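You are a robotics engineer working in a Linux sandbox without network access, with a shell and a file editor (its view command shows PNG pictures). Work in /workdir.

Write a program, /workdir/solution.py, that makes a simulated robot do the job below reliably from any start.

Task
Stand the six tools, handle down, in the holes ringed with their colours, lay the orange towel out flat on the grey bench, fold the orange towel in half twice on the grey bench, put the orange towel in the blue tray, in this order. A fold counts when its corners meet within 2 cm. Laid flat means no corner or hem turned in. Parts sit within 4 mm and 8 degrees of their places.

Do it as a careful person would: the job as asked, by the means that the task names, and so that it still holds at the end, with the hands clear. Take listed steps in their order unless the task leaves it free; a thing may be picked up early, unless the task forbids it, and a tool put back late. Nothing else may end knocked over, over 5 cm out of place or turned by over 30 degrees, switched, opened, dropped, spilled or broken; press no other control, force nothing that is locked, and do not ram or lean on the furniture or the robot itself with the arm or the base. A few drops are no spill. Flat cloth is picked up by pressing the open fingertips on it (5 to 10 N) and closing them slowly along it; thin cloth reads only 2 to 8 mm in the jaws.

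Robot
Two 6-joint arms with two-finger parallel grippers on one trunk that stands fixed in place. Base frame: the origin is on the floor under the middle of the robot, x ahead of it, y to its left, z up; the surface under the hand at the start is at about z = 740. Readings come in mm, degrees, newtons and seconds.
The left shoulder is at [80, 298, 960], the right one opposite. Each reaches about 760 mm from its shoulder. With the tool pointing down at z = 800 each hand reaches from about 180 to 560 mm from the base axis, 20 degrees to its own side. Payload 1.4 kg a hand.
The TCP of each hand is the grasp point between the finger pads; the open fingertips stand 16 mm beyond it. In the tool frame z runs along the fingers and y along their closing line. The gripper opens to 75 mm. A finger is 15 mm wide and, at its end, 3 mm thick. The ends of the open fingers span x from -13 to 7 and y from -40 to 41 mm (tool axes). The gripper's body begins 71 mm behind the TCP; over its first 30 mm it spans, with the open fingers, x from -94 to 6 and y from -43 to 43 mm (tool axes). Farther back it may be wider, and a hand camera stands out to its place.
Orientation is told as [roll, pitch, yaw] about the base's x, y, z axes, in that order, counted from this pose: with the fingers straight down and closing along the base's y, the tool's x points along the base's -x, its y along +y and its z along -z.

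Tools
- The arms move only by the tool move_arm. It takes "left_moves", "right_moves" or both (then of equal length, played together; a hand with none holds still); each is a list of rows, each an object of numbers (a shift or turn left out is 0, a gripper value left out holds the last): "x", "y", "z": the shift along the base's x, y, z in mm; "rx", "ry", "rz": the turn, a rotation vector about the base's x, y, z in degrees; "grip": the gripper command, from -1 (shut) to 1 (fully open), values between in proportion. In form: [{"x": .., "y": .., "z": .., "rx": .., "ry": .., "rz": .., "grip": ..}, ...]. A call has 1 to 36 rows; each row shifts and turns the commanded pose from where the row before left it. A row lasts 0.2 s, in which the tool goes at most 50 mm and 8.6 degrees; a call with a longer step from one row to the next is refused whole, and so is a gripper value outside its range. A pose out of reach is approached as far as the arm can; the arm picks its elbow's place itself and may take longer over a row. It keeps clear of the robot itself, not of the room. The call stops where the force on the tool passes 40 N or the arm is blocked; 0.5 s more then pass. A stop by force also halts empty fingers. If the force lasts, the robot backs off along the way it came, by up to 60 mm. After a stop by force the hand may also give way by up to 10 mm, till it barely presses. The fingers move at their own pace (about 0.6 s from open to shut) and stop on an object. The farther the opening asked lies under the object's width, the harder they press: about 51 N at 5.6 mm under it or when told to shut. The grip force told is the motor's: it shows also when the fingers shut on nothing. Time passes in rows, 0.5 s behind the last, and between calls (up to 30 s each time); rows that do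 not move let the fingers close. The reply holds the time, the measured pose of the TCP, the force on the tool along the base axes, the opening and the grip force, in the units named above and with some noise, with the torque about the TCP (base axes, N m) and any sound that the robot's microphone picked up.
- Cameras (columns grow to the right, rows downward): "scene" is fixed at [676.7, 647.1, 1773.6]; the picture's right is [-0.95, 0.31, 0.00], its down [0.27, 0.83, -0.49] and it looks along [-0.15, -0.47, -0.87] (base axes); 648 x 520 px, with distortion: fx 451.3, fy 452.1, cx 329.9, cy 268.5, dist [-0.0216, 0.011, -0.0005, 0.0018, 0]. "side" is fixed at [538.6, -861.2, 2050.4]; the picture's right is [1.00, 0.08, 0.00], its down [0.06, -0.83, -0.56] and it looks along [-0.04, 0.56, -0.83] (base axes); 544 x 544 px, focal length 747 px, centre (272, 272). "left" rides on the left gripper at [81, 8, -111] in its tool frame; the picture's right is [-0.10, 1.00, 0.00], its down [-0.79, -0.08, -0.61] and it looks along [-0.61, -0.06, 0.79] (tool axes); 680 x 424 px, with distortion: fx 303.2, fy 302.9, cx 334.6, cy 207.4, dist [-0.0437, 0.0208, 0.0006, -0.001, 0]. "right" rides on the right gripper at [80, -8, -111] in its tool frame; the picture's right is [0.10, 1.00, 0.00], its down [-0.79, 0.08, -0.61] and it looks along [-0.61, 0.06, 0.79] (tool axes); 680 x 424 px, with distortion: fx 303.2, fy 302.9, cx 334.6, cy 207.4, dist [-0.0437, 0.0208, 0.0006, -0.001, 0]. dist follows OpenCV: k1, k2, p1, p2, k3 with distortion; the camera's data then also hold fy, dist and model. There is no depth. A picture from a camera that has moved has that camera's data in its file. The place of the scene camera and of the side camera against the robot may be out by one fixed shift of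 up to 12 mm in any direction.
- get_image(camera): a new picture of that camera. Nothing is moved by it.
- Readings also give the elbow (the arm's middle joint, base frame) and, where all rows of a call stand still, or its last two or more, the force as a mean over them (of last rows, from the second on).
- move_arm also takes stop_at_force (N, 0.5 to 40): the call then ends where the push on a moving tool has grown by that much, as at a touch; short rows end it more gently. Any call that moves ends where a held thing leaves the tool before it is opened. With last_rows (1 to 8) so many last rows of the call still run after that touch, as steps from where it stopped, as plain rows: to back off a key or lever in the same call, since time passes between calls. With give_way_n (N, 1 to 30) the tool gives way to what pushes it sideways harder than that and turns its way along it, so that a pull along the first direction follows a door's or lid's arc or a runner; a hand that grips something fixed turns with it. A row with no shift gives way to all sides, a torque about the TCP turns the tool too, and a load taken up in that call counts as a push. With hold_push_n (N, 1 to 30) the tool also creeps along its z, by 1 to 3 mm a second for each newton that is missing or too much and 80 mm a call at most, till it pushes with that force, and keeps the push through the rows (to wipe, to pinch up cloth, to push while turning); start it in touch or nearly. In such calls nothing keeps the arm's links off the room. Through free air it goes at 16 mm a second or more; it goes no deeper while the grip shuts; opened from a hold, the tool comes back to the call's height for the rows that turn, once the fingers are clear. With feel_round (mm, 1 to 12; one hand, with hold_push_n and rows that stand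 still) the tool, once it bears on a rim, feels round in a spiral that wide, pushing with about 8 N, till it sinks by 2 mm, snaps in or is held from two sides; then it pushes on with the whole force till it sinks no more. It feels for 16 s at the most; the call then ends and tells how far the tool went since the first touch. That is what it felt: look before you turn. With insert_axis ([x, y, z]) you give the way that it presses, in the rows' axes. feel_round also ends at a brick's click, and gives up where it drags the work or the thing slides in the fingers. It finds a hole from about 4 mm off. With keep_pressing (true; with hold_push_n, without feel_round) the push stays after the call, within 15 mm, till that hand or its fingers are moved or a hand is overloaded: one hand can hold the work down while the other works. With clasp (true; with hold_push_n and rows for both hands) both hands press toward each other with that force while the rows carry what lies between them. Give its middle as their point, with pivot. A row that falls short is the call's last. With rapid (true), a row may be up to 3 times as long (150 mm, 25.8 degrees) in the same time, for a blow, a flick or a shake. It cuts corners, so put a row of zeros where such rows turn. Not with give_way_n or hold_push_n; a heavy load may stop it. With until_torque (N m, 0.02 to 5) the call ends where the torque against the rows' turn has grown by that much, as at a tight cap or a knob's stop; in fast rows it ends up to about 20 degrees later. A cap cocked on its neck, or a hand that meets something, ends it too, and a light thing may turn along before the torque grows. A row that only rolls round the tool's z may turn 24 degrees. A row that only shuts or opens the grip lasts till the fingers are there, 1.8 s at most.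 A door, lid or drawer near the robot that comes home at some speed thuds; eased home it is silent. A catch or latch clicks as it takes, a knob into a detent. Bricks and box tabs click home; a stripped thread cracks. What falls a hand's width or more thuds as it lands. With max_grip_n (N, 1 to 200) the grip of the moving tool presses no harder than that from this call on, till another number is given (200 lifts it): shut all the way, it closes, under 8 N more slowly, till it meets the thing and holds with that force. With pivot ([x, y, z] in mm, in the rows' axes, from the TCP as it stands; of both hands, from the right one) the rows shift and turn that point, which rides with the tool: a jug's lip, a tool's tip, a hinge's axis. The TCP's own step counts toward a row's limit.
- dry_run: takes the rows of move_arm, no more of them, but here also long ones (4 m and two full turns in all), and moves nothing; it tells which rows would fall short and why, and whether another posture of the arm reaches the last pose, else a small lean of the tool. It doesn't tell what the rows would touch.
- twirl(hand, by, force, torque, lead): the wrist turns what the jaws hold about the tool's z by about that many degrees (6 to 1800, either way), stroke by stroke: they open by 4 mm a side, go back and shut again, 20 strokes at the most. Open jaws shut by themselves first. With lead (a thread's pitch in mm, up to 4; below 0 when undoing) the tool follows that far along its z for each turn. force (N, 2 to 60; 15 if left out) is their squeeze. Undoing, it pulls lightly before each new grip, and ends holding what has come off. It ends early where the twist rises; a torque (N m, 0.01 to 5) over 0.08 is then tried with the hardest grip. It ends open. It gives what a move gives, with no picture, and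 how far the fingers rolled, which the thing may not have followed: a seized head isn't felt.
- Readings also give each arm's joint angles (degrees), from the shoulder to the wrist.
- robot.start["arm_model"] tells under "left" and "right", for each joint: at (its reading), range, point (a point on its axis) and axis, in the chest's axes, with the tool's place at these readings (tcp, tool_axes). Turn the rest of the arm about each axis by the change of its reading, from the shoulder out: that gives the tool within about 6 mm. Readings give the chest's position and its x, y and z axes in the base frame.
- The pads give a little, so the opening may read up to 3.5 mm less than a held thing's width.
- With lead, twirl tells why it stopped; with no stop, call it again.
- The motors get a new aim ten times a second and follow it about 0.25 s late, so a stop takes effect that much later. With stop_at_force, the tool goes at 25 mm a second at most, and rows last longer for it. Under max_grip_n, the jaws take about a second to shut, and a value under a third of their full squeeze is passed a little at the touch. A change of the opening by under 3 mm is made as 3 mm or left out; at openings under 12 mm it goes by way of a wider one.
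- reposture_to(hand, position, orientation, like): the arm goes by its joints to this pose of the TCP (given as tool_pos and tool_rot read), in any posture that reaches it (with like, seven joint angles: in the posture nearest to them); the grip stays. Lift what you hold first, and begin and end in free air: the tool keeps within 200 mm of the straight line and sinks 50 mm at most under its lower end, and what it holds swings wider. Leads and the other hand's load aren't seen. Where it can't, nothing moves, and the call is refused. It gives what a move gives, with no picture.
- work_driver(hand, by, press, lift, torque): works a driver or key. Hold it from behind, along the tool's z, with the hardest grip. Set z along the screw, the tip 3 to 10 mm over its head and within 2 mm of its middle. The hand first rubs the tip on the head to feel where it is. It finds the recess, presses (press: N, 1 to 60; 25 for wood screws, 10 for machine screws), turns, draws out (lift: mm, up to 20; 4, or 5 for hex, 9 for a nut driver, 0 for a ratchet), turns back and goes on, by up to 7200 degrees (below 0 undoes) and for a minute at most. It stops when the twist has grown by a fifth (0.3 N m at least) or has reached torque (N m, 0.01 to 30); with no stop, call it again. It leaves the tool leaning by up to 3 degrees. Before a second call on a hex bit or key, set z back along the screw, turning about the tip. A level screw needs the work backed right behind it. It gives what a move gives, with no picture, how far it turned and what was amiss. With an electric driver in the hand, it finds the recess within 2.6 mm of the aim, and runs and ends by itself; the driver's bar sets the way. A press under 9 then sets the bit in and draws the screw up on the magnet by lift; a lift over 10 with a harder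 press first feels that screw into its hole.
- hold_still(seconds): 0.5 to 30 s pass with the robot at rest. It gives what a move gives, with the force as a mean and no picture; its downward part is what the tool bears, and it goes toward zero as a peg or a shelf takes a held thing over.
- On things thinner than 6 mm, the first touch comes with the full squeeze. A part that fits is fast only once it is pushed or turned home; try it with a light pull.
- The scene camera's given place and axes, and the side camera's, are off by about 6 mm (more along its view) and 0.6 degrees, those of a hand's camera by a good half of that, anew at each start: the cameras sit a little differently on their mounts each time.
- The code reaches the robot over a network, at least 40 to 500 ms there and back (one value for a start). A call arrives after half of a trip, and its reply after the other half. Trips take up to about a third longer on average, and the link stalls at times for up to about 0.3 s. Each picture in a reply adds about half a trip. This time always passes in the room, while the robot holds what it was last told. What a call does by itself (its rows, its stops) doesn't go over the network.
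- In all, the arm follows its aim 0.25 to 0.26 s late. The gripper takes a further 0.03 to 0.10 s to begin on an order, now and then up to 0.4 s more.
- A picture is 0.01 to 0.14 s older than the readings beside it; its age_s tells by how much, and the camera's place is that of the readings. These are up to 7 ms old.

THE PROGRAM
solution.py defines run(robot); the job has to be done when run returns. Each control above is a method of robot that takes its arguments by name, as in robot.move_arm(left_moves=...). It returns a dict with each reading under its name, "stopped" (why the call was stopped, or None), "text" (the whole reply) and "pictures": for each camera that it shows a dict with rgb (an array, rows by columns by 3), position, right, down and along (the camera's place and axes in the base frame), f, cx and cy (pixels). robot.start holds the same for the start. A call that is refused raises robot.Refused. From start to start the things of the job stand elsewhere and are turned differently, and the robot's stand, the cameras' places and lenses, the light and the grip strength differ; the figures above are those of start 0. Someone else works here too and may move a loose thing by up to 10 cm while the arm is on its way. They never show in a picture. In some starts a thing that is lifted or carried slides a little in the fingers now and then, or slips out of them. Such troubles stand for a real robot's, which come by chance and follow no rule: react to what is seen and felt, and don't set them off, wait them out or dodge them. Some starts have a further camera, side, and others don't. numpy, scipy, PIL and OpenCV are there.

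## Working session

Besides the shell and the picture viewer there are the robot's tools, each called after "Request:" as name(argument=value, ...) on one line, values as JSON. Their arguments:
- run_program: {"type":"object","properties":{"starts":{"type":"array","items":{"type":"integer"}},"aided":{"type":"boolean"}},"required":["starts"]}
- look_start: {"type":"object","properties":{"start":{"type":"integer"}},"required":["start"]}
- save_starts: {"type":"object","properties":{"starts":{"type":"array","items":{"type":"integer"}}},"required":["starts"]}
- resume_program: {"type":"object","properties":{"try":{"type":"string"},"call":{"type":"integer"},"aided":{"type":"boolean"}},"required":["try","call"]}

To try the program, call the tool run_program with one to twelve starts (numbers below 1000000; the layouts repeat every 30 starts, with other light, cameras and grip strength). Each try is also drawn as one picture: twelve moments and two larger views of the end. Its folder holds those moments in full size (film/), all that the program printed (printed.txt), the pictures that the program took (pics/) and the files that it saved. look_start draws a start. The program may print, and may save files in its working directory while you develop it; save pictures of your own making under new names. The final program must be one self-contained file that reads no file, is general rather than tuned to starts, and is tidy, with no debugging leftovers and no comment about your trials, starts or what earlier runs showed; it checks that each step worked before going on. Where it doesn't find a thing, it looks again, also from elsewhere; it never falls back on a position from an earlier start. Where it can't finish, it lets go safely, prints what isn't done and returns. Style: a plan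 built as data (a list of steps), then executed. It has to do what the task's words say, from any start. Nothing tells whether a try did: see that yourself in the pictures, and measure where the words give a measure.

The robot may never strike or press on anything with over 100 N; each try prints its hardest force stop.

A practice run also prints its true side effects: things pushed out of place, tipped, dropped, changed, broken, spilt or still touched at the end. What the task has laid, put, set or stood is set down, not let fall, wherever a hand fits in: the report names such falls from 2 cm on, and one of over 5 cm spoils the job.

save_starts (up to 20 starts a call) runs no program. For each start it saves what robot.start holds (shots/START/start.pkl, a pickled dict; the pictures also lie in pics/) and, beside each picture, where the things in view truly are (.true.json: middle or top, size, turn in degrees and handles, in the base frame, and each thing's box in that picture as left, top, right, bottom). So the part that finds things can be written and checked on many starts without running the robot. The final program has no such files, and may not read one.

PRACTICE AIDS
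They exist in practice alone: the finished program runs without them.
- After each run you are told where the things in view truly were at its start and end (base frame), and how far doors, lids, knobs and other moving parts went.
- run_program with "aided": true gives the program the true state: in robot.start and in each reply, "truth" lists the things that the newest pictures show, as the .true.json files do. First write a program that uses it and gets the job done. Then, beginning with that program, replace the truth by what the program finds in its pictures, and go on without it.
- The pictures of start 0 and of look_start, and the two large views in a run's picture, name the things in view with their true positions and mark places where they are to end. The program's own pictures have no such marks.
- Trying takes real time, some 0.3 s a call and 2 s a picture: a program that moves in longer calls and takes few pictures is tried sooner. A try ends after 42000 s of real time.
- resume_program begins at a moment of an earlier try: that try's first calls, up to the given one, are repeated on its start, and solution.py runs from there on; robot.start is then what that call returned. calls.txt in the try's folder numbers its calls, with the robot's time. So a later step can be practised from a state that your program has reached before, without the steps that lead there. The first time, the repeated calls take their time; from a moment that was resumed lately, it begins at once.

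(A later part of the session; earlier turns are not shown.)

```bash
cd /workdir/dev; cat src/70_cloth.py src/72_tray.py
```

```text
# ---------------------------------------------------------------- handling cloth

TOWEL_LENGTH, TOWEL_WIDTH, LAYER = 408.0, 298.0, 6.0
# A tip is pinched along its middle line, with the outer finger on the bench beside it.
TIP_OPENING, TIP_DEPTH = 60.0, 47.0
SLIDE_REACH = 612.0


def pinch(rig, grips, opening, force=4.0):
    """Presses the open fingertips on the cloth, closes them slowly along it, and checks that they hold some.

    grips gives each arm's pose in touch with the bench, and how far the hand is to shift while it closes."""
    poses = {arm: pose for arm, (pose, _) in grips.items()}
    rig.move({arm: [raised(pose, 24)] for arm, pose in poses.items()}, speed=110, openings=dict.fromkeys(grips, opening), rest=2)
    rig.settle({arm: raised(pose, 24) for arm, pose in poses.items()}, 1.6, 16 * UP, (1, 1, 0.3), tries=3)
    rig.move({arm: [raised(pose, 3)] for arm, pose in poses.items()}, speed=45, rest=1)
    LOG('  low', *[x for arm, pose in poses.items() for x in (tips_of(arm.pose) - tips_of(pose), arm.force)])
    for _ in range(3):
        widths = np.append(np.linspace(min(max(arm.width for arm in grips), opening), 13, 9), 0)
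        aims = {}
        for arm, ((p, R), shift) in grips.items():
            track = [arm.joints_for((p + UP + shift * (1 - w / opening), R)) for w in np.append(widths[0], widths)]
            aims[arm] = [a + arm.lean_for(q, -(force + 0.3 * (k % 2)) * UP) for k, (a, q) in enumerate(zip(arm.aims(track), track))]
        if rig.play(aims, dict.fromkeys(grips, [None, None, *widths[1:]]), rest=3):
            break
    LOG('  shut', *[x for arm, (pose, shift) in grips.items() for x in (tips_of(arm.pose) - tips_of(pose) - shift, arm.force, arm.width)], CORNERS())
    check_holding(grips)


def slide(scene, strokes, force=1.5):
    """Presses the shut fingertips lightly on the cloth and slides them; strokes gives each hand's place on the cloth and its shift."""
    rig, poses = scene.rig, {}
    for arm, (point, shift) in strokes.items():
        farthest = max((point, point + shift), key=lambda p: length(p - arm_base(arm.side)))
        other = poses.get(rig.other(arm), None if len(strokes) > 1 else rig.other(arm).pose)
        poses[arm] = tips_at(point, free_pose(scene, arm, farthest, hand_axes(heading(point - arm_base(arm.side)) - 35 * arm.side), 0, other)[1])
    travel(scene, {arm: raised(pose, 32) for arm, pose in poses.items()}, dict.fromkeys(poses, 0), rest=2)
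    rig.settle({arm: raised(pose, 24) for arm, pose in poses.items()}, 3.0, 16 * UP, (1, 1, 0.3), tries=2)
    rig.move({arm: [raised(pose, -2)] for arm, pose in poses.items()}, speed=45, rest=3, push=-force * UP)
    LOG('  pressed', force, *[x for arm, pose in poses.items() for x in (arm.name[0], tips_of(arm.pose) - tips_of(pose), arm.force)], CORNERS())
    goals = {arm: tips_of(arm.pose) + shift for arm, (_, shift) in strokes.items()}
    leads = dict.fromkeys(goals, np.zeros(3))
    for _ in range(6):
        rig.move({arm: [tips_at(goal + leads[arm], poses[arm][1])] for arm, goal in goals.items()}, speed=45, rest=2, push=-force * UP)
        misses = {arm: at_height(goal - tips_of(arm.pose), 0) for arm, goal in goals.items()}
        LOG('  slid', *[x for arm in goals for x in (strokes[arm][1][:2], 'miss', goals[arm] - tips_of(arm.pose), arm.force)], CORNERS())
        misses = {arm: miss for arm, miss in misses.items() if miss @ unit(strokes[arm][1]) > 1.5 + 0.05 * length(strokes[arm][1])}
        if not misses:
            break
        leads.update({arm: leads[arm] + miss * min(1.2, 9 / length(miss)) for arm, miss in misses.items()})
    rig.move({arm: [raised(arm.pose, 45)] for arm in poses}, speed=80, rest=0)


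def holds_cloth(arm):
    return 1.0 < arm.width < 40


def check_holding(arms):
    for arm in arms:
        if not holds_cloth(arm):
            raise Failure('the towel is not in the %s hand' % arm.name)


def carry_cloth(scene, ways, speed=130.0, rest=1):
    done = carry(scene, ways, speed, rest)
    check_holding(ways)
    if not done:
        raise Failure('the arms were stopped: %s' % scene.rig.stopped)


def draw(scene, ways, speed=130.0, rest=1):
    """Takes held tips through points, each given against the workplace with the heading in which the cloth runs from the hand."""
    origin = at_height(scene.workplace, BENCH)
    carry_cloth(scene, {arm: [(origin + point, rz(inward) @ scene.holds[arm]) for point, inward in way] for arm, way in ways.items()}, speed, rest)


def let_go(scene, ways, opening):
    """Opens the hands while they take their first step, and moves them on; ways lists each hand's shifts from where it is."""
    rig = scene.rig
    poses = {arm: arm.pose for arm in ways}
    rig.move({arm: [(poses[arm][0] + way[0], poses[arm][1])] for arm, way in ways.items()}, speed=60, openings=dict.fromkeys(ways, opening), rest=3)
    carry(scene, {arm: [(tips_of(poses[arm]) + shift, poses[arm][1]) for shift in way[1:]] for arm, way in ways.items()}, speed=90, rest=0)


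def tip_pose(scene, arm, tip):
    """The cost and pose for pinching a tip, best with the hand's front toward its own side of the cloth."""
    point = tip.point + (TIP_DEPTH - TIP_OPENING / 2) * along(tip.inward) + floor_under(scene, tip.point) * UP
    options = [(abs(wrap(swerve, 180)) + 30 * (swerve > 90) + 0.4 * abs(lean), tips_at(point, hand_axes(tip.inward + 90 * arm.side + swerve, lean)))
               for swerve in (*range(-50, 51, 10), *range(130, 231, 10)) for lean in (0, 8, 16, 22, 28, 33, 38, 43, -8, -16)]
    return cheapest(scene, arm, options, TIP_OPENING, scene.rig.other(arm).pose, (0, 70))


def floor_under(scene, point):
    """The height above the bench of what lies under a point."""
    on_board = (abs(scene.board.to_local(point)[:2]) < BOARD_HALF).all()
    return BOARD_TOP if on_board else TRAY_FLOOR * (abs(scene.tray.to_local(point)[:2]) < TRAY_HALF).all()


def take_tip(scene, arm, tip):
    """Looks at a tip from close by, pinches it and lifts it a little; tells whether it was a clean corner."""
    def pose_for(tip):
        cost, pose = tip_pose(scene, arm, tip)
        if cost > 160:
            raise Failure('the %s hand cannot get at the towel' % arm.name)
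        return pose

    for _ in range(3):
        travel(scene, {arm: raised(pose_for(tip), 70)}, {arm: TIP_OPENING}, rest=4)
        if tip.flaw == SHAPELESS:
            break
        view = look(scene, arm.name)
        DUMP('tip', [view])
        footprint, sought = towel_footprint([view]), tip
        tip = footprint.tip_near(sought.point, 35) or footprint.end_toward(sought.inward + 180, sought.point)
        LOG('  tip', arm.name, *sought, 'seen', *tip, CORNERS())
        if length(tip.point - sought.point) < 40:
            break
    pose = pose_for(tip)
    if length(turn_of(pose[1] @ arm.pose[1].T)) > 25:
        travel(scene, {arm: raised(pose, 70)}, rest=0)
    pinch(scene.rig, {arm: (pose, 8 * along(tip.inward))}, TIP_OPENING, 2.5 if tip.flaw == SHAPELESS else 4.0)
    scene.holds[arm] = hand_axes(90 * arm.side + wrap(yaw_of(pose[1]) - tip.inward + 90, 180))
    carry_cloth(scene, {arm: [(tips_of(pose) + 45 * UP + 20 * along(tip.inward), pose[1])]}, rest=0)
    return tip.flaw < 0.3 and arm.width < 5.6


def put_down(scene, arms):
    """Lowers what these hands hold onto the free bench, and lets go."""
    ways, arms = {}, [arm for arm in arms if holds_cloth(arm)]
    for arm in arms:
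        tips, both = tips_of(arm.pose), holds_cloth(scene.rig.other(arm))
        place = at_height(scene.workplace + [np.clip(tips[0] - scene.workplace[0], 40 if both else 150, 260), 135 * arm.side * both], BENCH + 30)
        ways[arm] = [(at_height(place, max(tips[2], BENCH + 90)), arm.pose[1]), (place, hand_axes(yaw_of(arm.pose[1])))]
    if arms:
        carry(scene, ways, speed=110)
        let_go(scene, dict.fromkeys(arms, [8 * UP, 110 * UP]), 45)


# ---------------------------------------------------------------- making room between the board and the tray

WALL_OPENING = 40.0


def find_tray(scene, views):
    """Finds the tray in the views or, failing that, from several places of the right hand."""
    for xy in ((450, -320), (330, -300), (560, -330), (450, -150), (450, -480), None):
        if fit_tray(scene, views):
            return
        views = [look(scene, 'right')] if xy and look_at(scene.rig, scene.rig.right, at_height(xy, BENCH), 430) else []
    raise Failure('the tray is not in view')


def wall_grip(scene, goal, towel):
    """The hand's pose, in the tray's frame, that takes a wall clear of the towel and can take it to the goal."""
    tray, arm, options = scene.tray, scene.rig.right, []
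    for normal, (out, half) in zip((0, 90, 180, 270), (TRAY_HALF, TRAY_HALF[::-1]) * 2):
        for s in np.arange(-120, 121, 20):
            point = (out - TRAY_WALL / 2) * along(normal) + s * along(normal + 90)
            near_towel = (length(towel.cells - tray.to_base(point)[:2]) < 45).any()
            options += [(0.15 * abs(s) + 0.6 * abs(lean) + 15 * (normal % 180 == 0) + 100 * near_towel, tips_at(point + 13 * UP, hand_axes(normal + yaw, lean)))
                        for yaw in (-90, 90) for lean in (0, 10, 20, 30, -10) if abs(s) < half - 25]
    for _, grip in sorted(options, key=lambda option: option[0]):
        poses = [raised(chain(frame, grip), lift) for frame in (tray.pose, goal) for lift in (0, 70)]
        if all(arm.slack(pose) > SLACK_WANTED for pose in poses) and all(scene.room(arm, pose, WALL_OPENING, but=tray) > 12 for pose in poses):
            return grip
    raise Failure('the hand cannot get at the tray')


def shift_tray(scene, goal, towel):
    """Slides the tray by its wall to the goal."""
    rig, arm, before = scene.rig, scene.rig.right, scene.tray.pose
    grip = wall_grip(scene, goal, towel)
    travel(scene, {arm: raised(scene.tray.placed(grip), 70)}, {arm: WALL_OPENING}, rest=4)
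    view = look(scene, 'right')
    DUMP('wall', [view])
    if not fit_tray(scene, [view]) or length(scene.tray.pose[0] - before[0]) > 20:
        raise Failure('the tray has moved')
    tray = scene.tray
    rig.move({arm: [raised(tray.placed(grip), 30)]}, speed=90, rest=2)
    rig.settle({arm: raised(tray.placed(grip), 30)}, 2.5, tries=2)
    rig.move({arm: [tray.placed(grip)]}, speed=50, rest=2)
    rig.grip([arm], [26, 13, 0], rest=2)
    LOG('  wall', arm.width, grip[0], goal[0], arm.force)
    if 0.8 < arm.width < 9:
        held = chain(undo(arm.pose), tray.pose)
        rig.move({arm: [raised(chain(goal, undo(held)), 2)]}, speed=60, rest=3)
        moved = chain(arm.pose, held)
        scene.tray = Tray(level_pose(moved[0], heading(moved[1][:, 0])))
        scene.tray_moved += np.append(moved[0][:2] - tray.pose[0][:2], wrap(scene.tray.yaw - tray.yaw))
    let_go(scene, {arm: [2 * UP, 70 * UP]}, 30)


def plan_workplace(scene):
    """Chooses where the towel is to lie; returns where the tray has to go for that, or None."""
    board, tray = scene.board.to_base(board_outline()), scene.tray
    left, right = min(board[:, 1].min(), scene.stand.to_base(box_corners((STAND_X - 27, -110, 0), (STAND_X + 27, 110, 0)))[:, 1].min()), tray.corners[:, 1].max()
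    half = TOWEL_WIDTH / 2
    y = min(left - half - 28, max(right + half + 62, 0))
    scene.workplace = np.array([np.clip(min(board[:, 0].min(), tray.corners[:, 0].min()) + 8, 245, 262), y])
    LOG('workplace', scene.workplace, left, right)
    if right > y - half - 45:
        return level_pose((tray.pose[0][0], min(y - half - 62 - TRAY_HALF[1], tray.pose[0][1])), 0)
    return None


def make_room(scene):
    """Sees to it that the towel has room to lie flat; returns fresh views of the bench."""
    rig = scene.rig
    for _ in range(4):
        views = overview(scene, [rig.left, rig.right])
        DUMP('over', views)
        find_tray(scene, views[1:3])
        goal = plan_workplace(scene)
        if goal is None:
            return views
        try:
            shift_tray(scene, goal, towel_footprint(views))
        except Failure as failure:
            LOG('TROUBLE', failure)
    raise Failure('the tray leaves no room for the towel')


def return_tray(scene):
    """Puts the tray back if it had to make much room."""
    rig = scene.rig
    for _ in range(4):
        if length(scene.tray_moved[:2]) < 20 and abs(scene.tray_moved[2]) < 10:
            return
        views = overview(scene, [rig.right])
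        find_tray(scene, views[:2])
        try:
            shift_tray(scene, level_pose(scene.tray.pose[0][:2] - scene.tray_moved[:2], scene.tray.yaw - scene.tray_moved[2]), towel_footprint(views, BENCH + 15))
        except Failure as failure:
            LOG('TROUBLE', failure)
    raise Failure('the tray is not back in its place')
```

```bash
cd /workdir/dev; cat src/74_flatten.py
```

```text
# ---------------------------------------------------------------- laying the towel flat
# Hung by one corner, the towel shows the opposite one; held by both and trailed, it shows the other two.
# Held by a hem and trailed, it lays the opposite hem out clean. Places are given against the workplace.

EDGE_INSET = TIP_DEPTH / np.sqrt(2)
# Throws: how far out and how high the hands are, row by row. They swing the hanging towel out and drop it, so that its end cannot tuck under.
THROW_END = (168, 490), (202, 497), (278, 500), (320, 500), (318, 495), (280, 460), (247, 396), (220, 325), (197, 290)
THROW_FLAPS = (330, 290), (283, 275), (243, 252), (208, 220), (173, 187), (138, 155), (100, 120)
THROW_NEAR = (298, 422), (290, 431), (216, 427), (138, 434), (135, 435), (188, 371), (209, 297), (216, 236), (222, 213)
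THROW_FAR = (180, 420), (235, 426), (320, 432), (375, 430), (375, 420), (345, 385), (310, 315), (275, 245), (230, 195), (195, 170)
HEM_SPAN = 250.0  # between hands that hold a short hem taut by its corners


def pick_up(scene, footprint, layered):
    """Takes the towel by a tip or, if it is layered or that fails, by its upper layer; returns the hand that has it."""
    rig, middle = scene.rig, at_height(footprint.cells.mean(0), BENCH)
    ends = [footprint.end_toward(a) for a in range(0, 360, 45)] + footprint.tips()
    within = [Tip(end.point + 50 * along(end.inward), end.inward, SHAPELESS) for end in ends]
    for tips in [ends] * (not layered) + [within, [Tip(middle, a, SHAPELESS) for a in range(0, 360, 90)]]:
        options = [(tip_pose(scene, arm, tip)[0] + 400 * tip.flaw - 0.6 * length(tip.point - middle) + 60 * (arm is rig.left), arm, tip)
                   for tip in tips for arm in (rig.right, rig.left)]
        _, arm, tip = min(options, key=lambda option: option[0])
        try:
            take_tip(scene, arm, tip)
            return arm
        except Failure as failure:
            LOG('TROUBLE', failure, CORNERS())
            put_down(scene, [arm])
            travel(scene, {arm: rest_pose(arm)})
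    raise Failure('neither hand gets hold of the towel')


def throw(scene, ways, rows):
    """Plays a throw; ways turns its rows into the hands' ways."""
    draw(scene, ways(rows[:1]), speed=110, rest=6)
    LOG('  hang', *[arm.width for arm in scene.rig.arms.values()], CORNERS())
    t = _STATE['t']
    draw(scene, ways(rows[1:]), speed=None)
    LOG('  thrown', _STATE['t'] - t, len(rows), *[tips_of(arm.pose) - at_height(scene.workplace, BENCH) for arm in ways(rows)], CORNERS())


def side_by_side(scene, y, gap, inward, rows):
    """Both hands' ways through these distances and heights; the cloth runs from the right hand in the inward heading, and mirrored from the left."""
    return {arm: [((x, y + arm.side * gap / 2, height), -inward * arm.side) for x, height in rows] for arm in scene.rig.arms.values()}


def stretch(scene):
    """Lifts the towel with both hands and draws them apart until it is taut; returns how far apart they are then."""
    def span():
        return length(tips_of(scene.rig.left.pose) - tips_of(scene.rig.right.pose))

    draw(scene, side_by_side(scene, -25, np.clip(span(), 215, 380), 90, [(200, 200), (270, 300)]), rest=0)
    for gap in (285, 380, 470):
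        if gap > span() + 30:
            draw(scene, side_by_side(scene, -25, gap, 90, [(270, 300)]), speed=70, rest=2)
            LOG('  stretch', gap, span(), *[x for arm in scene.rig.arms.values() for x in (arm.width, arm.force)], CORNERS())
            if span() < gap - 18:
                break
    return span()


def trail(scene, arm):
    """Lets the towel hang from one hand and trails it on the bench; returns its end."""
    other, inward = scene.rig.other(arm), -40 * arm.side

    def ways(rows):
        return {arm: [(np.array([25, 170 * arm.side, height]) + out * along(inward), inward) for out, height in rows]}

    travel(scene, {other: rest_pose(other)}, rest=0)
    draw(scene, ways([(230, 250), (THROW_END[0][0], 440)]), speed=150, rest=0)
    throw(scene, ways, THROW_END)
    draw(scene, ways([(0, 190)]))
    views = overview(scene, [other])
    DUMP('trail', views)
    end = towel_footprint(views).end_toward(inward)
    LOG('  trail', tips_of(arm.pose), *end, length((end.point - tips_of(arm.pose))[:2]), CORNERS())
    return end


def take_diagonal(scene, footprint, layered):
    """Takes the towel by a tip, and then by its end, hand over hand, until they hold opposite corners; returns how far apart these are."""
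    arm = pick_up(scene, footprint, layered)
    for _ in range(3):
        other = scene.rig.other(arm)
        take_tip(scene, other, trail(scene, arm))
        span = stretch(scene)
        if span > 385:
            return span
        let_go(scene, {arm: [np.array([0, -10 * arm.side, 0]), np.array([0, 50 * arm.side, 50])]}, 50)
        arm = other
    raise Failure('the towel does not hang out')


def trade_corner(scene, span):
    """Trails the towel by its diagonal; the hand that is farther from the free corner then takes that one, which puts a short hem between the hands."""
    rig, middle = scene.rig, at_height((scene.workplace[0] + 240, 0), BENCH)
    throw(scene, partial(side_by_side, scene, -25, span - 8, 90), THROW_FLAPS)
    draw(scene, side_by_side(scene, -scene.workplace[1], span - 15, 90, [(25, 75)]), speed=110, rest=3)
    views = [look(scene, name) for name in [*SIDES, *rig.fixed]]
    DUMP('tips', views)
    footprint = towel_footprint(views)
    tips = [tip for tip in footprint.tips() if length(tip.point - middle) < 170] + [footprint.end_toward(0, middle)]
    tip = min(tips, key=lambda tip: 400 * tip.flaw - tip.point[0])
    arm = max(rig.arms.values(), key=lambda arm: length(tips_of(arm.pose) - tip.point))
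    LOG('  flaps', arm.name, [(t.point[:2].astype(int).tolist(), round(float(t.flaw), 2)) for t in tips], CORNERS())
    put_down(scene, [arm])
    take_tip(scene, arm, tip)


def near_hem(scene, footprint):
    """The left and the right tip of a short hem that lies toward the robot and in reach, or None."""
    rig, found = scene.rig, []
    tips = [tip for tip in footprint.tips() if tip.flaw < 0.4] + [footprint.end_toward(a) for a in (135, -135)]
    for left in tips:
        for right in tips:
            span, run = length(left.point - right.point), heading(right.point - left.point)
            angles = wrap(np.array([left.inward - run, run + 180 - right.inward]))
            if 235 < span < 325 and abs(wrap(run + 90)) < 40 and abs(angles - 45).max() < 40:
                cost = max(tip_pose(scene, rig.left, left)[0], tip_pose(scene, rig.right, right)[0])
                LOG('  hem', left.point, right.point, span, angles, left.flaw, right.flaw, cost, footprint.area)
                found += [(left.flaw + right.flaw + (abs(span - 292) + abs(angles - 45).sum()) / 100, left, right)] * bool(cost < 150)
    return min(found, key=lambda hem: hem[0])[1:] if found and footprint.area > 0.55 * TOWEL_LENGTH * TOWEL_WIDTH else None


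def lay_near(scene, inward):
    """Throws the towel toward the robot by the held hem, so that the other hem lies clean and near."""
    ways = partial(side_by_side, scene, -25, HEM_SPAN, inward)
    draw(scene, ways([(230, 200), (THROW_NEAR[0][0], 380)]), rest=0)
    throw(scene, ways, THROW_NEAR)
    draw(scene, ways([(335, 190), (335, 35)]))
    LOG('  AWAY', 2, scene.workplace, CORNERS())
    let_go(scene, dict.fromkeys(scene.rig.arms.values(), [8 * UP, 110 * UP]), 50)


def lay_far(scene):
    """Throws the towel out by the held hem, and draws it flat toward the robot."""
    ways = partial(side_by_side, scene, -4, HEM_SPAN, 20)
    draw(scene, ways([(171, 200), (THROW_FAR[0][0], 380)]), rest=0)
    throw(scene, ways, THROW_FAR)
    draw(scene, side_by_side(scene, -4, HEM_SPAN, 45, [(EDGE_INSET + 55, 45), (EDGE_INSET, 10)]), speed=90, rest=2)
    LOG('  TOWARD', 3, scene.workplace, CORNERS())
    let_go(scene, {arm: [np.array([-3, 3 * arm.side, 6]), np.array([-12, 12 * arm.side, 70])] for arm in scene.rig.arms.values()}, 40)


def smooth(scene):
    """Strokes that end of the spread towel outward which is farther from where it should lie."""
    rig, corners = scene.rig, scene.towel
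    shifts = rectangle(scene.workplace + [TOWEL_LENGTH / 2 - 2, 0], 0, (TOWEL_LENGTH / 2 + 8, TOWEL_WIDTH / 2 + 2)) - corners
    shifts[:, 0] = [min(shifts[0, 0], -3), min(shifts[1, 0], -3), max(shifts[2, 0], 3), max(shifts[3, 0], 3)]
    strokes = {}
    for arm, k in zip((rig.left, rig.right), max(([0, 1], [3, 2]), key=lambda end: length(shifts[end]).max())):
        inward, across = unit(corners[3 - k] - corners[k]), unit(corners[k ^ 1] - corners[k])
        points, shift = corners[k] + 35 * across + np.outer(np.arange(40, 200, 5), inward), shifts[k] * min(1, 65 / length(shifts[k]))
        point = points[(length(points + shift - arm_base(arm.side)[:2]) < SLIDE_REACH).argmax()]
        strokes[arm] = at_height(point, BENCH + LAYER), at_height(shift, 0)
    LOG('  SMOOTH', 'near' if k == 1 else 'far', *[x for s in strokes.values() for x in (s[0][:2], s[1][:2])], CORNERS())
    slide(scene, strokes)


def lies_flat(scene, views):
    """Whether the towel lies flat, and on the workplace."""
    return lies_as(FLAT, scene, views) and length(scene.towel[:2].mean(0) - scene.workplace) < 35 and abs(frame_yaw(scene.towel)) < 6


def lay_flat(scene):
    """Spreads the towel out on the workplace, whatever state it is in.

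    A spread towel is smoothed and a near hem is thrown out; if that does not do, the towel is turned end for end, and at last taken up anew."""
    arms, hems, strokes = list(scene.rig.arms.values()), 0, 0
    for _ in range(30):
        views = make_room(scene)
        if lies_flat(scene, views):
            return
        LOG('UNFLAT', REPORT())
        if _STATE['t'] > VAR.get('until', 1e9): break
        footprint = towel_footprint(views)
        strokes = strokes + 1 if strokes < 4 and lies_as(SPREAD, scene, views) and length(scene.towel[:2].mean(0) - scene.workplace) < 90 else 0
        try:
            if strokes:
                smooth(scene)
                continue
            hem = near_hem(scene, footprint) if hems < 7 else None
            hems = hems + 1 if hem else 0
            if not hem:
                scene.pickups += 1
                layered = scene.pickups % 3 != 1 and footprint.area < 0.62 * TOWEL_LENGTH * TOWEL_WIDTH
                trade_corner(scene, take_diagonal(scene, footprint, layered))
                lay_near(scene, 160)
            elif all([take_tip(scene, arm, tip) for arm, tip in zip(arms, hem)]) and hems % 4:
                lay_far(scene)
            else:
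                lay_near(scene, 20)
        except Failure as failure:
            print('Taking the towel up again: %s.' % failure)
            LOG('TROUBLE', failure, CORNERS())
            put_down(scene, arms)
    raise Failure('it does not come to lie flat')
```

```bash
cd /workdir/dev; cat src/76_fold.py src/90_plan.py
```

```text
# ---------------------------------------------------------------- folding the towel
# A state of the towel: its height at the near, right, far and left side, the bounds of its length (along x) and width,
# how far a corner may be missing, and how far from its outline it may have creases.

State = namedtuple('State', 'heights least most lack margin')
SPREAD = State((LAYER,) * 4, (345, 270), (430, 315), 20, 200)
FLAT = State((LAYER,) * 4, (398, 285), (430, 312), 14, 0)
HALVED = State((12, 16, 12, 12), (285, 190), (325, 222), 24, 65)
QUARTERED = State((22, 26, 22, 22), (132, 185), (168, 225), 34, 60)

HEM_OPENING, HEM_DEPTH = 54.0, 42.0
# A fold: the state before it, how far apart the hands take the hem, how hard they press and how far they go along with the pinch,
# the length that is laid over and the least that lies, how far before the other hem the fingers stop, and by how much the upper layer is shifted toward the right hand.
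Fold = namedtuple('Fold', 'state gap force follow radius least short shift')
FIRST_FOLD = Fold(FLAT, 256.0, 4.0, 0.0, 168.0, 180.0, 38.0, 8.0)  # the second fold's thickness uses the shift up
SECOND_FOLD = Fold(HALVED, 162.0, 8.0, 18.0, 117.0, 0.0, 33.0, 0.0)
LAY_ACROSS = (40, 392), (-45, 350), (-175, 200)  # how far to the left and how high the hands are as the towel's free half comes down


def lies_as(state, scene, views):
    """Whether the towel lies as a full, smooth rectangle of this state's size; notes its corners."""
    footprint = towel_footprint(views, BENCH + np.mean(state.heights) / 2)
    box = footprint.box()
    if box is None:
        return False
    scene.towel, seen, share = fit_towel(views, box, state.heights, 0.08)
    sizes = sizes_of(scene.towel).reshape(2, 2)[:, ::-1]
    lack, creased = footprint.lack_at(scene.towel), footprint.creased_within(scene.towel, state.margin)
    LOG('  slab', scene.towel.astype(int).tolist(), sizes.ravel().round(), share, 'lack', lack, 'creased', creased, CORNERS())
    return (sizes > state.least).all() and (sizes < state.most).all() and share > 0.68 and lack.max() < state.lack and creased < 400


def point_on(corners, side, share):
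    """The point on the bench that lies this share along a side."""
    return at_height(corners[side] + share * (corners[(side + 1) % 4] - corners[side]), BENCH)


def grips_by_sight(scene, arms, state, grip_for, opening):
    """Takes hands over their grips on the towel; returns the grips as each hand's own picture places them."""
    grips = {arm: grip_for(arm, scene.towel) for arm in arms}
    travel(scene, {arm: raised(grip, 85) for arm, grip in grips.items()}, dict.fromkeys(arms, opening), rest=4)
    for arm, planned in list(grips.items()):
        view = look(scene, arm.name)
        DUMP('hover', [view])
        corners, seen, share = fit_towel([view], scene.towel, state.heights, 0.15)
        grips[arm] = grip_for(arm, corners)
        LOG('  sight', arm.name, (corners - scene.towel).round().tolist(), seen, share, arm.slack(grips[arm]), scene.room(arm, grips[arm], opening))
        if share < 0.55 or seen.sum() < 150 or length(grips[arm][0] - planned[0]) > 25:
            raise Failure('the towel has moved')
        if arm.slack(grips[arm]) < 0 or scene.room(arm, grips[arm], opening) < 3:
            raise Failure('the %s hand cannot get at the towel' % arm.name)
    return grips


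def beside_middle(corners, side, offset):
    """The point on a side that lies this far from its middle, counter-clockwise."""
    return point_on(corners, side, 0.5 + offset / sizes_of(corners)[side])


def take_hem(scene, fold, axes):
    """Pinches the towel's near hem with both hands; returns the middle between them and the heading across the hem."""
    def grip_for(arm, corners):
        ahead = heading(corners[1] - corners[0]) + 90
        return tips_at(beside_middle(corners, 0, -arm.side * fold.gap / 2) + (HEM_DEPTH - HEM_OPENING / 2) * along(ahead), axes(arm, ahead, -3))

    grips = grips_by_sight(scene, scene.rig.arms.values(), fold.state, grip_for, HEM_OPENING)
    if fold is FIRST_FOLD: ORDER()
    ahead = heading(scene.towel[1] - scene.towel[0]) + 90
    shift = fold.follow * along(ahead)
    pinch(scene.rig, {arm: (pose, shift) for arm, pose in grips.items()}, HEM_OPENING, fold.force)
    return np.mean([tips_of(pose) for pose in grips.values()], 0) + shift, ahead


def carry_hem(scene, fold, axes, way, speed=120.0, rest=4):
    """Takes the middle of the held hem through points, each with the heading across the hem."""
    carry_cloth(scene, {arm: [(middle + arm.side * (fold.gap / 2 + 3) * along(ahead + 90), axes(arm, ahead)) for middle, ahead in way]
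                        for arm in scene.rig.arms.values()}, speed, rest)


def sight_hem(scene, fold, arm, middle, ahead):
    """The last strip of what lies on the bench ahead of the hands, as this hand sees it; None if its hem does not lie clean."""
    view = look(scene, arm.name)
    DUMP('apex', [view])
    footprint, width = towel_footprint([view]), sizes_of(scene.towel)[2]
    forth, across = ((footprint.cells - middle[:2]) @ rz(ahead)[:2, :2]).T
    if (abs(across) < width / 2).sum() < 500:
        return None
    strip = rectangle(middle + (np.percentile(forth[abs(across) < width / 2], 99) - 30) * along(ahead), ahead, (30, width / 2))
    corners, seen, share = fit_towel([view], strip, fold.state.heights, 0.12)
    lack, creased = footprint.lack_at(corners[2:]), footprint.creased_within(corners, 0.5 * fold.state.margin)
    LOG('  apex', arm.name, arm.width, corners[2:].round().tolist(), (corners - strip)[2:].round().tolist(), seen, share, 'lack', lack, 'creased', creased, CORNERS())
    return corners if seen[2] > 60 and lack.max() < 6 + fold.state.lack and (corners - middle[:2])[2:].dot(along(ahead)[:2]).min() > fold.least else None


def lay_over(scene, fold, axes, middle, ahead, roll):
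    """With half of the towel hanging from the hands, lays the held hem onto the other one; tells whether that one lay clean."""
    strips = {arm: sight_hem(scene, fold, arm, middle, ahead) for arm in scene.rig.arms.values()}
    if any(strip is None for strip in strips.values()):
        return False
    VAR['strips'] = {arm.name: strip for arm, strip in strips.items()}
    ahead = np.mean([ahead + wrap(heading(strip[3] - strip[2]) - 90 - ahead) for strip in strips.values()])
    forth, r = along(ahead), fold.radius
    ends = {arm: beside_middle(strip, 2, arm.side * fold.gap / 2 - fold.shift) - (fold.short - 0.6 * arm.side * fold.shift) * forth for arm, strip in strips.items()}
    way = (0.84 * r, 1.02 * r, 0), (0.4 * r, 0.55 * r, roll), (0, 10 + fold.state.heights[0], roll)
    carry_cloth(scene, {arm: [(end - s * forth + z * UP, axes(arm, ahead, tilt)) for s, z, tilt in way] for arm, end in ends.items()}, speed=90, rest=3)
    LOG('  down', *[x for arm in ends for x in (tips_of(arm.pose) - ends[arm], arm.width)], CORNERS())
    let_go(scene, dict.fromkeys(ends, [12 * forth + 10 * UP, 35 * forth + 18 * UP, 45 * forth + 80 * UP]), 50)
    return True


def fold_once(scene):
    """Lifts the towel by its near hem, turns it a quarter, lays half of it down from left to right and the rest over that."""
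    def axes(arm, ahead, roll=0.0):
        swerve, leans = (0, (5, -5)) if arm is scene.rig.left else (max(8 + y / 4, 0), (-9, 5))
        return turn(roll * along(ahead + 90)) @ hand_axes(ahead - 90 + swerve, np.interp(ahead, (0, 90), leans))

    fold, (x, y) = FIRST_FOLD, scene.workplace
    start, ahead = take_hem(scene, fold, axes)
    over, hem = np.array([x + 160, y, BENCH]), np.array([x + 160, np.clip(10, y + 62, y + 100), BENCH])
    carry_hem(scene, fold, axes, [(start + [10, 0, 70], ahead), (over + [-30, 0, 300], 0), (over + 405 * UP, 0), (over + 405 * UP, 90)], speed=140, rest=0)
    apex = hem + [0, -198, fold.radius]
    for _ in range(5):
        carry_hem(scene, fold, axes, [(hem + [0, 0, 405], 90), (hem + [0, *LAY_ACROSS[0]], 90)], rest=8)
        carry_hem(scene, fold, axes, [(hem + [0, s, z], 90) for s, z in LAY_ACROSS[1:]] + [(apex, 90)], speed=110)
        LOG('  landed', hem, CORNERS())
        if lay_over(scene, fold, axes, apex, 90, 0):
            return
        carry_hem(scene, fold, axes, [(hem + [0, -120, 330], 90)], rest=0)
    raise Failure('the far hem does not lie clean')


def fold_again(scene):
    """Takes the near end of the halved towel and lays it over onto the far one."""
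    def axes(arm, ahead, roll=0.0):
        return turn(roll * along(ahead + 90)) @ hand_axes(ahead - 90 * arm.side, 21)

    fold = SECOND_FOLD
    start, ahead = take_hem(scene, fold, axes)
    apex = start + np.clip(scene.workplace[0] + 10 - start[0], -70, 10) * along(ahead) + 122 * UP
    carry_hem(scene, fold, axes, [(start + 60 * UP, ahead), (apex, ahead)], speed=110)
    if not lay_over(scene, fold, axes, apex, ahead, 15):
        raise Failure('the far hem does not lie clean')


def close_view(scene, arm, target, yaw, tilt):
    """A view of the target from close by, in about this heading and tilted about so far from straight down."""
    options = [(abs(swerve) + 1.5 * steeper + 0.25 * distance, (target - distance * R @ unit([-0.4, 0, 0.92]) - R @ arm.mount()[0], R))
               for swerve in range(-30, 31, 10) for steeper in (0, 8, 16, 24) for distance in (225, 260, 300, 350)
               for R in [hand_axes(yaw + swerve, tilt - 23 - steeper)]]
    cost, pose = cheapest(scene, arm, options, FULL_OPENING, scene.rig.other(arm).pose)
    LOG('  close', cost, yaw_of(pose[1]), pose[0] - target)
    travel(scene, {arm: pose}, {arm: FULL_OPENING}, rest=4)
    return look(scene, arm.name)


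# ---------------------------------------------------------------- putting the towel in the tray

PACKET_OPENING, PACKET_DEPTH = 60.0, 45.0


def put_in_tray(scene):
    """Takes the folded towel by its closed right side and lays it into the tray from the left."""
    rig, arm = scene.rig, scene.rig.right

    def grip_for(arm, corners):
        ahead = heading(corners[2] - corners[1])
        return tips_at(point_on(corners, 1, 0.5) + (PACKET_DEPTH - PACKET_OPENING / 2) * along(ahead + 90) + 2 * UP, hand_axes(ahead, 10, 6))

    find_tray(scene, [look(scene, name) for name in ['right', *rig.fixed]])
    grips = grips_by_sight(scene, [arm], QUARTERED, grip_for, PACKET_OPENING)
    pinch(rig, {arm: (grips[arm], np.zeros(3))}, PACKET_OPENING, 8.0)
    tips, R = tips_of(arm.pose), hand_axes(yaw_of(arm.pose[1]), 10)
    high = VAR.get('high', 105)
    carry_cloth(scene, {arm: [(tips + [0, 20, 60], R), (tips + [0, 35 + (high - 105) * 0.5, high], R)]}, speed=100, rest=3)
    views = [look(scene, name) for name in ['right', *rig.fixed]]
    DUMP('lifted', views)
    fit_tray(scene, views)
    LOG('  lifted', arm.width, CORNERS())
    x = np.clip(scene.tray.to_local(tips)[0], -40, 40)
    way = ((190, 105), (50, 105), (5, 90), (-64, 42), (-86, 16)) if high < 150 else ((190, high), (125, high), (85, 150), (-40, 40), (-66, 16))
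    carry_cloth(scene, {arm: [(scene.tray.to_base([x, y, z]), hand_axes(scene.tray.yaw, 10)) for y, z in way]}, speed=100, rest=2)
    LOG('  in', arm.width, scene.tray.to_local(tips_of(arm.pose)), CORNERS())
    let_go(scene, {arm: [10 * UP, 100 * UP]}, 50)


def lies_in_tray(scene, views):
    """Whether the towel lies within the tray's walls, as seen from above."""
    find_tray(scene, views[1:3])
    look_at(scene.rig, scene.rig.right, scene.tray.pose[0], 400)
    views = [look(scene, 'right')]
    DUMP('intray', views)
    fit_tray(scene, views)
    cells = towel_footprint(views, BENCH + TRAY_TOP).cells
    beyond = outside_sides(scene.tray.corners, cells).max(1)
    LOG('  in tray', len(cells) * 4, len(cells) and np.percentile(beyond, 99.5), scene.tray.pose[0], scene.tray.yaw, CORNERS())
    return 22000 < len(cells) * 4 < 42000 and np.percentile(beyond, 99.5) < 4


# ---------------------------------------------------------------- the plan
# A step's check, if it has one, tells from fresh views of the bench whether its result holds.

Step = namedtuple('Step', 'name action check tries')


def build_plan(scene):
    """The tools from the middle of the board outward, then the towel."""
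    colours = sorted(COLOURS, key=lambda colour: abs(NOTCH_X[scene.board.notches[colour]] + 12))
    return [Step('stand the %s tool in its hole' % colour, partial(stand_tool, colour=colour), None, 1) for colour in colours] + [
        Step('lay the towel flat', lay_flat, lies_flat, 6),
        Step('fold the towel in half', fold_once, partial(lies_as, HALVED), 6),
        Step('fold the towel in half again', fold_again, partial(lies_as, QUARTERED), 5),
        Step('put the towel in the tray', put_in_tray, lies_in_tray, 4),
        Step('put the tray back', return_tray, None, 1)]


def execute(scene, plan):
    """Works through the plan, going back as far as a failed step has undone earlier ones; returns the steps left undone."""
    arms, used, k = list(scene.rig.arms.values()), dict.fromkeys(plan, 0), 0
    while k < len(plan) and used[plan[k]] < plan[k].tries:
        step = plan[k]
        used[step] += 1
        LOG('STEP', step.name)
        try:
            step.action(scene)
            worked = True
        except Failure as failure:
            print('Could not %s: %s.' % (step.name, failure))
            LOG('TROUBLE', failure, CORNERS())
            worked = False
        if not step.check:
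            k += worked
            continue
        put_down(scene, arms)
        views = overview(scene, arms)
        DUMP('after', views)
        if worked and step.check(scene, views):
            LOG('DONE', step.name, REPORT())
            CHECKPOINT(step.name, scene)
            k += 1
        else:
            LOG('NOT DONE', step.name, REPORT())
            if _STATE['t'] > VAR.get('until', 1e9): return plan[k:]
            while plan[k - 1].check and not (used[step] % 3 and plan[k - 1].check(scene, views)):
                k -= 1
    return plan[k:]
```

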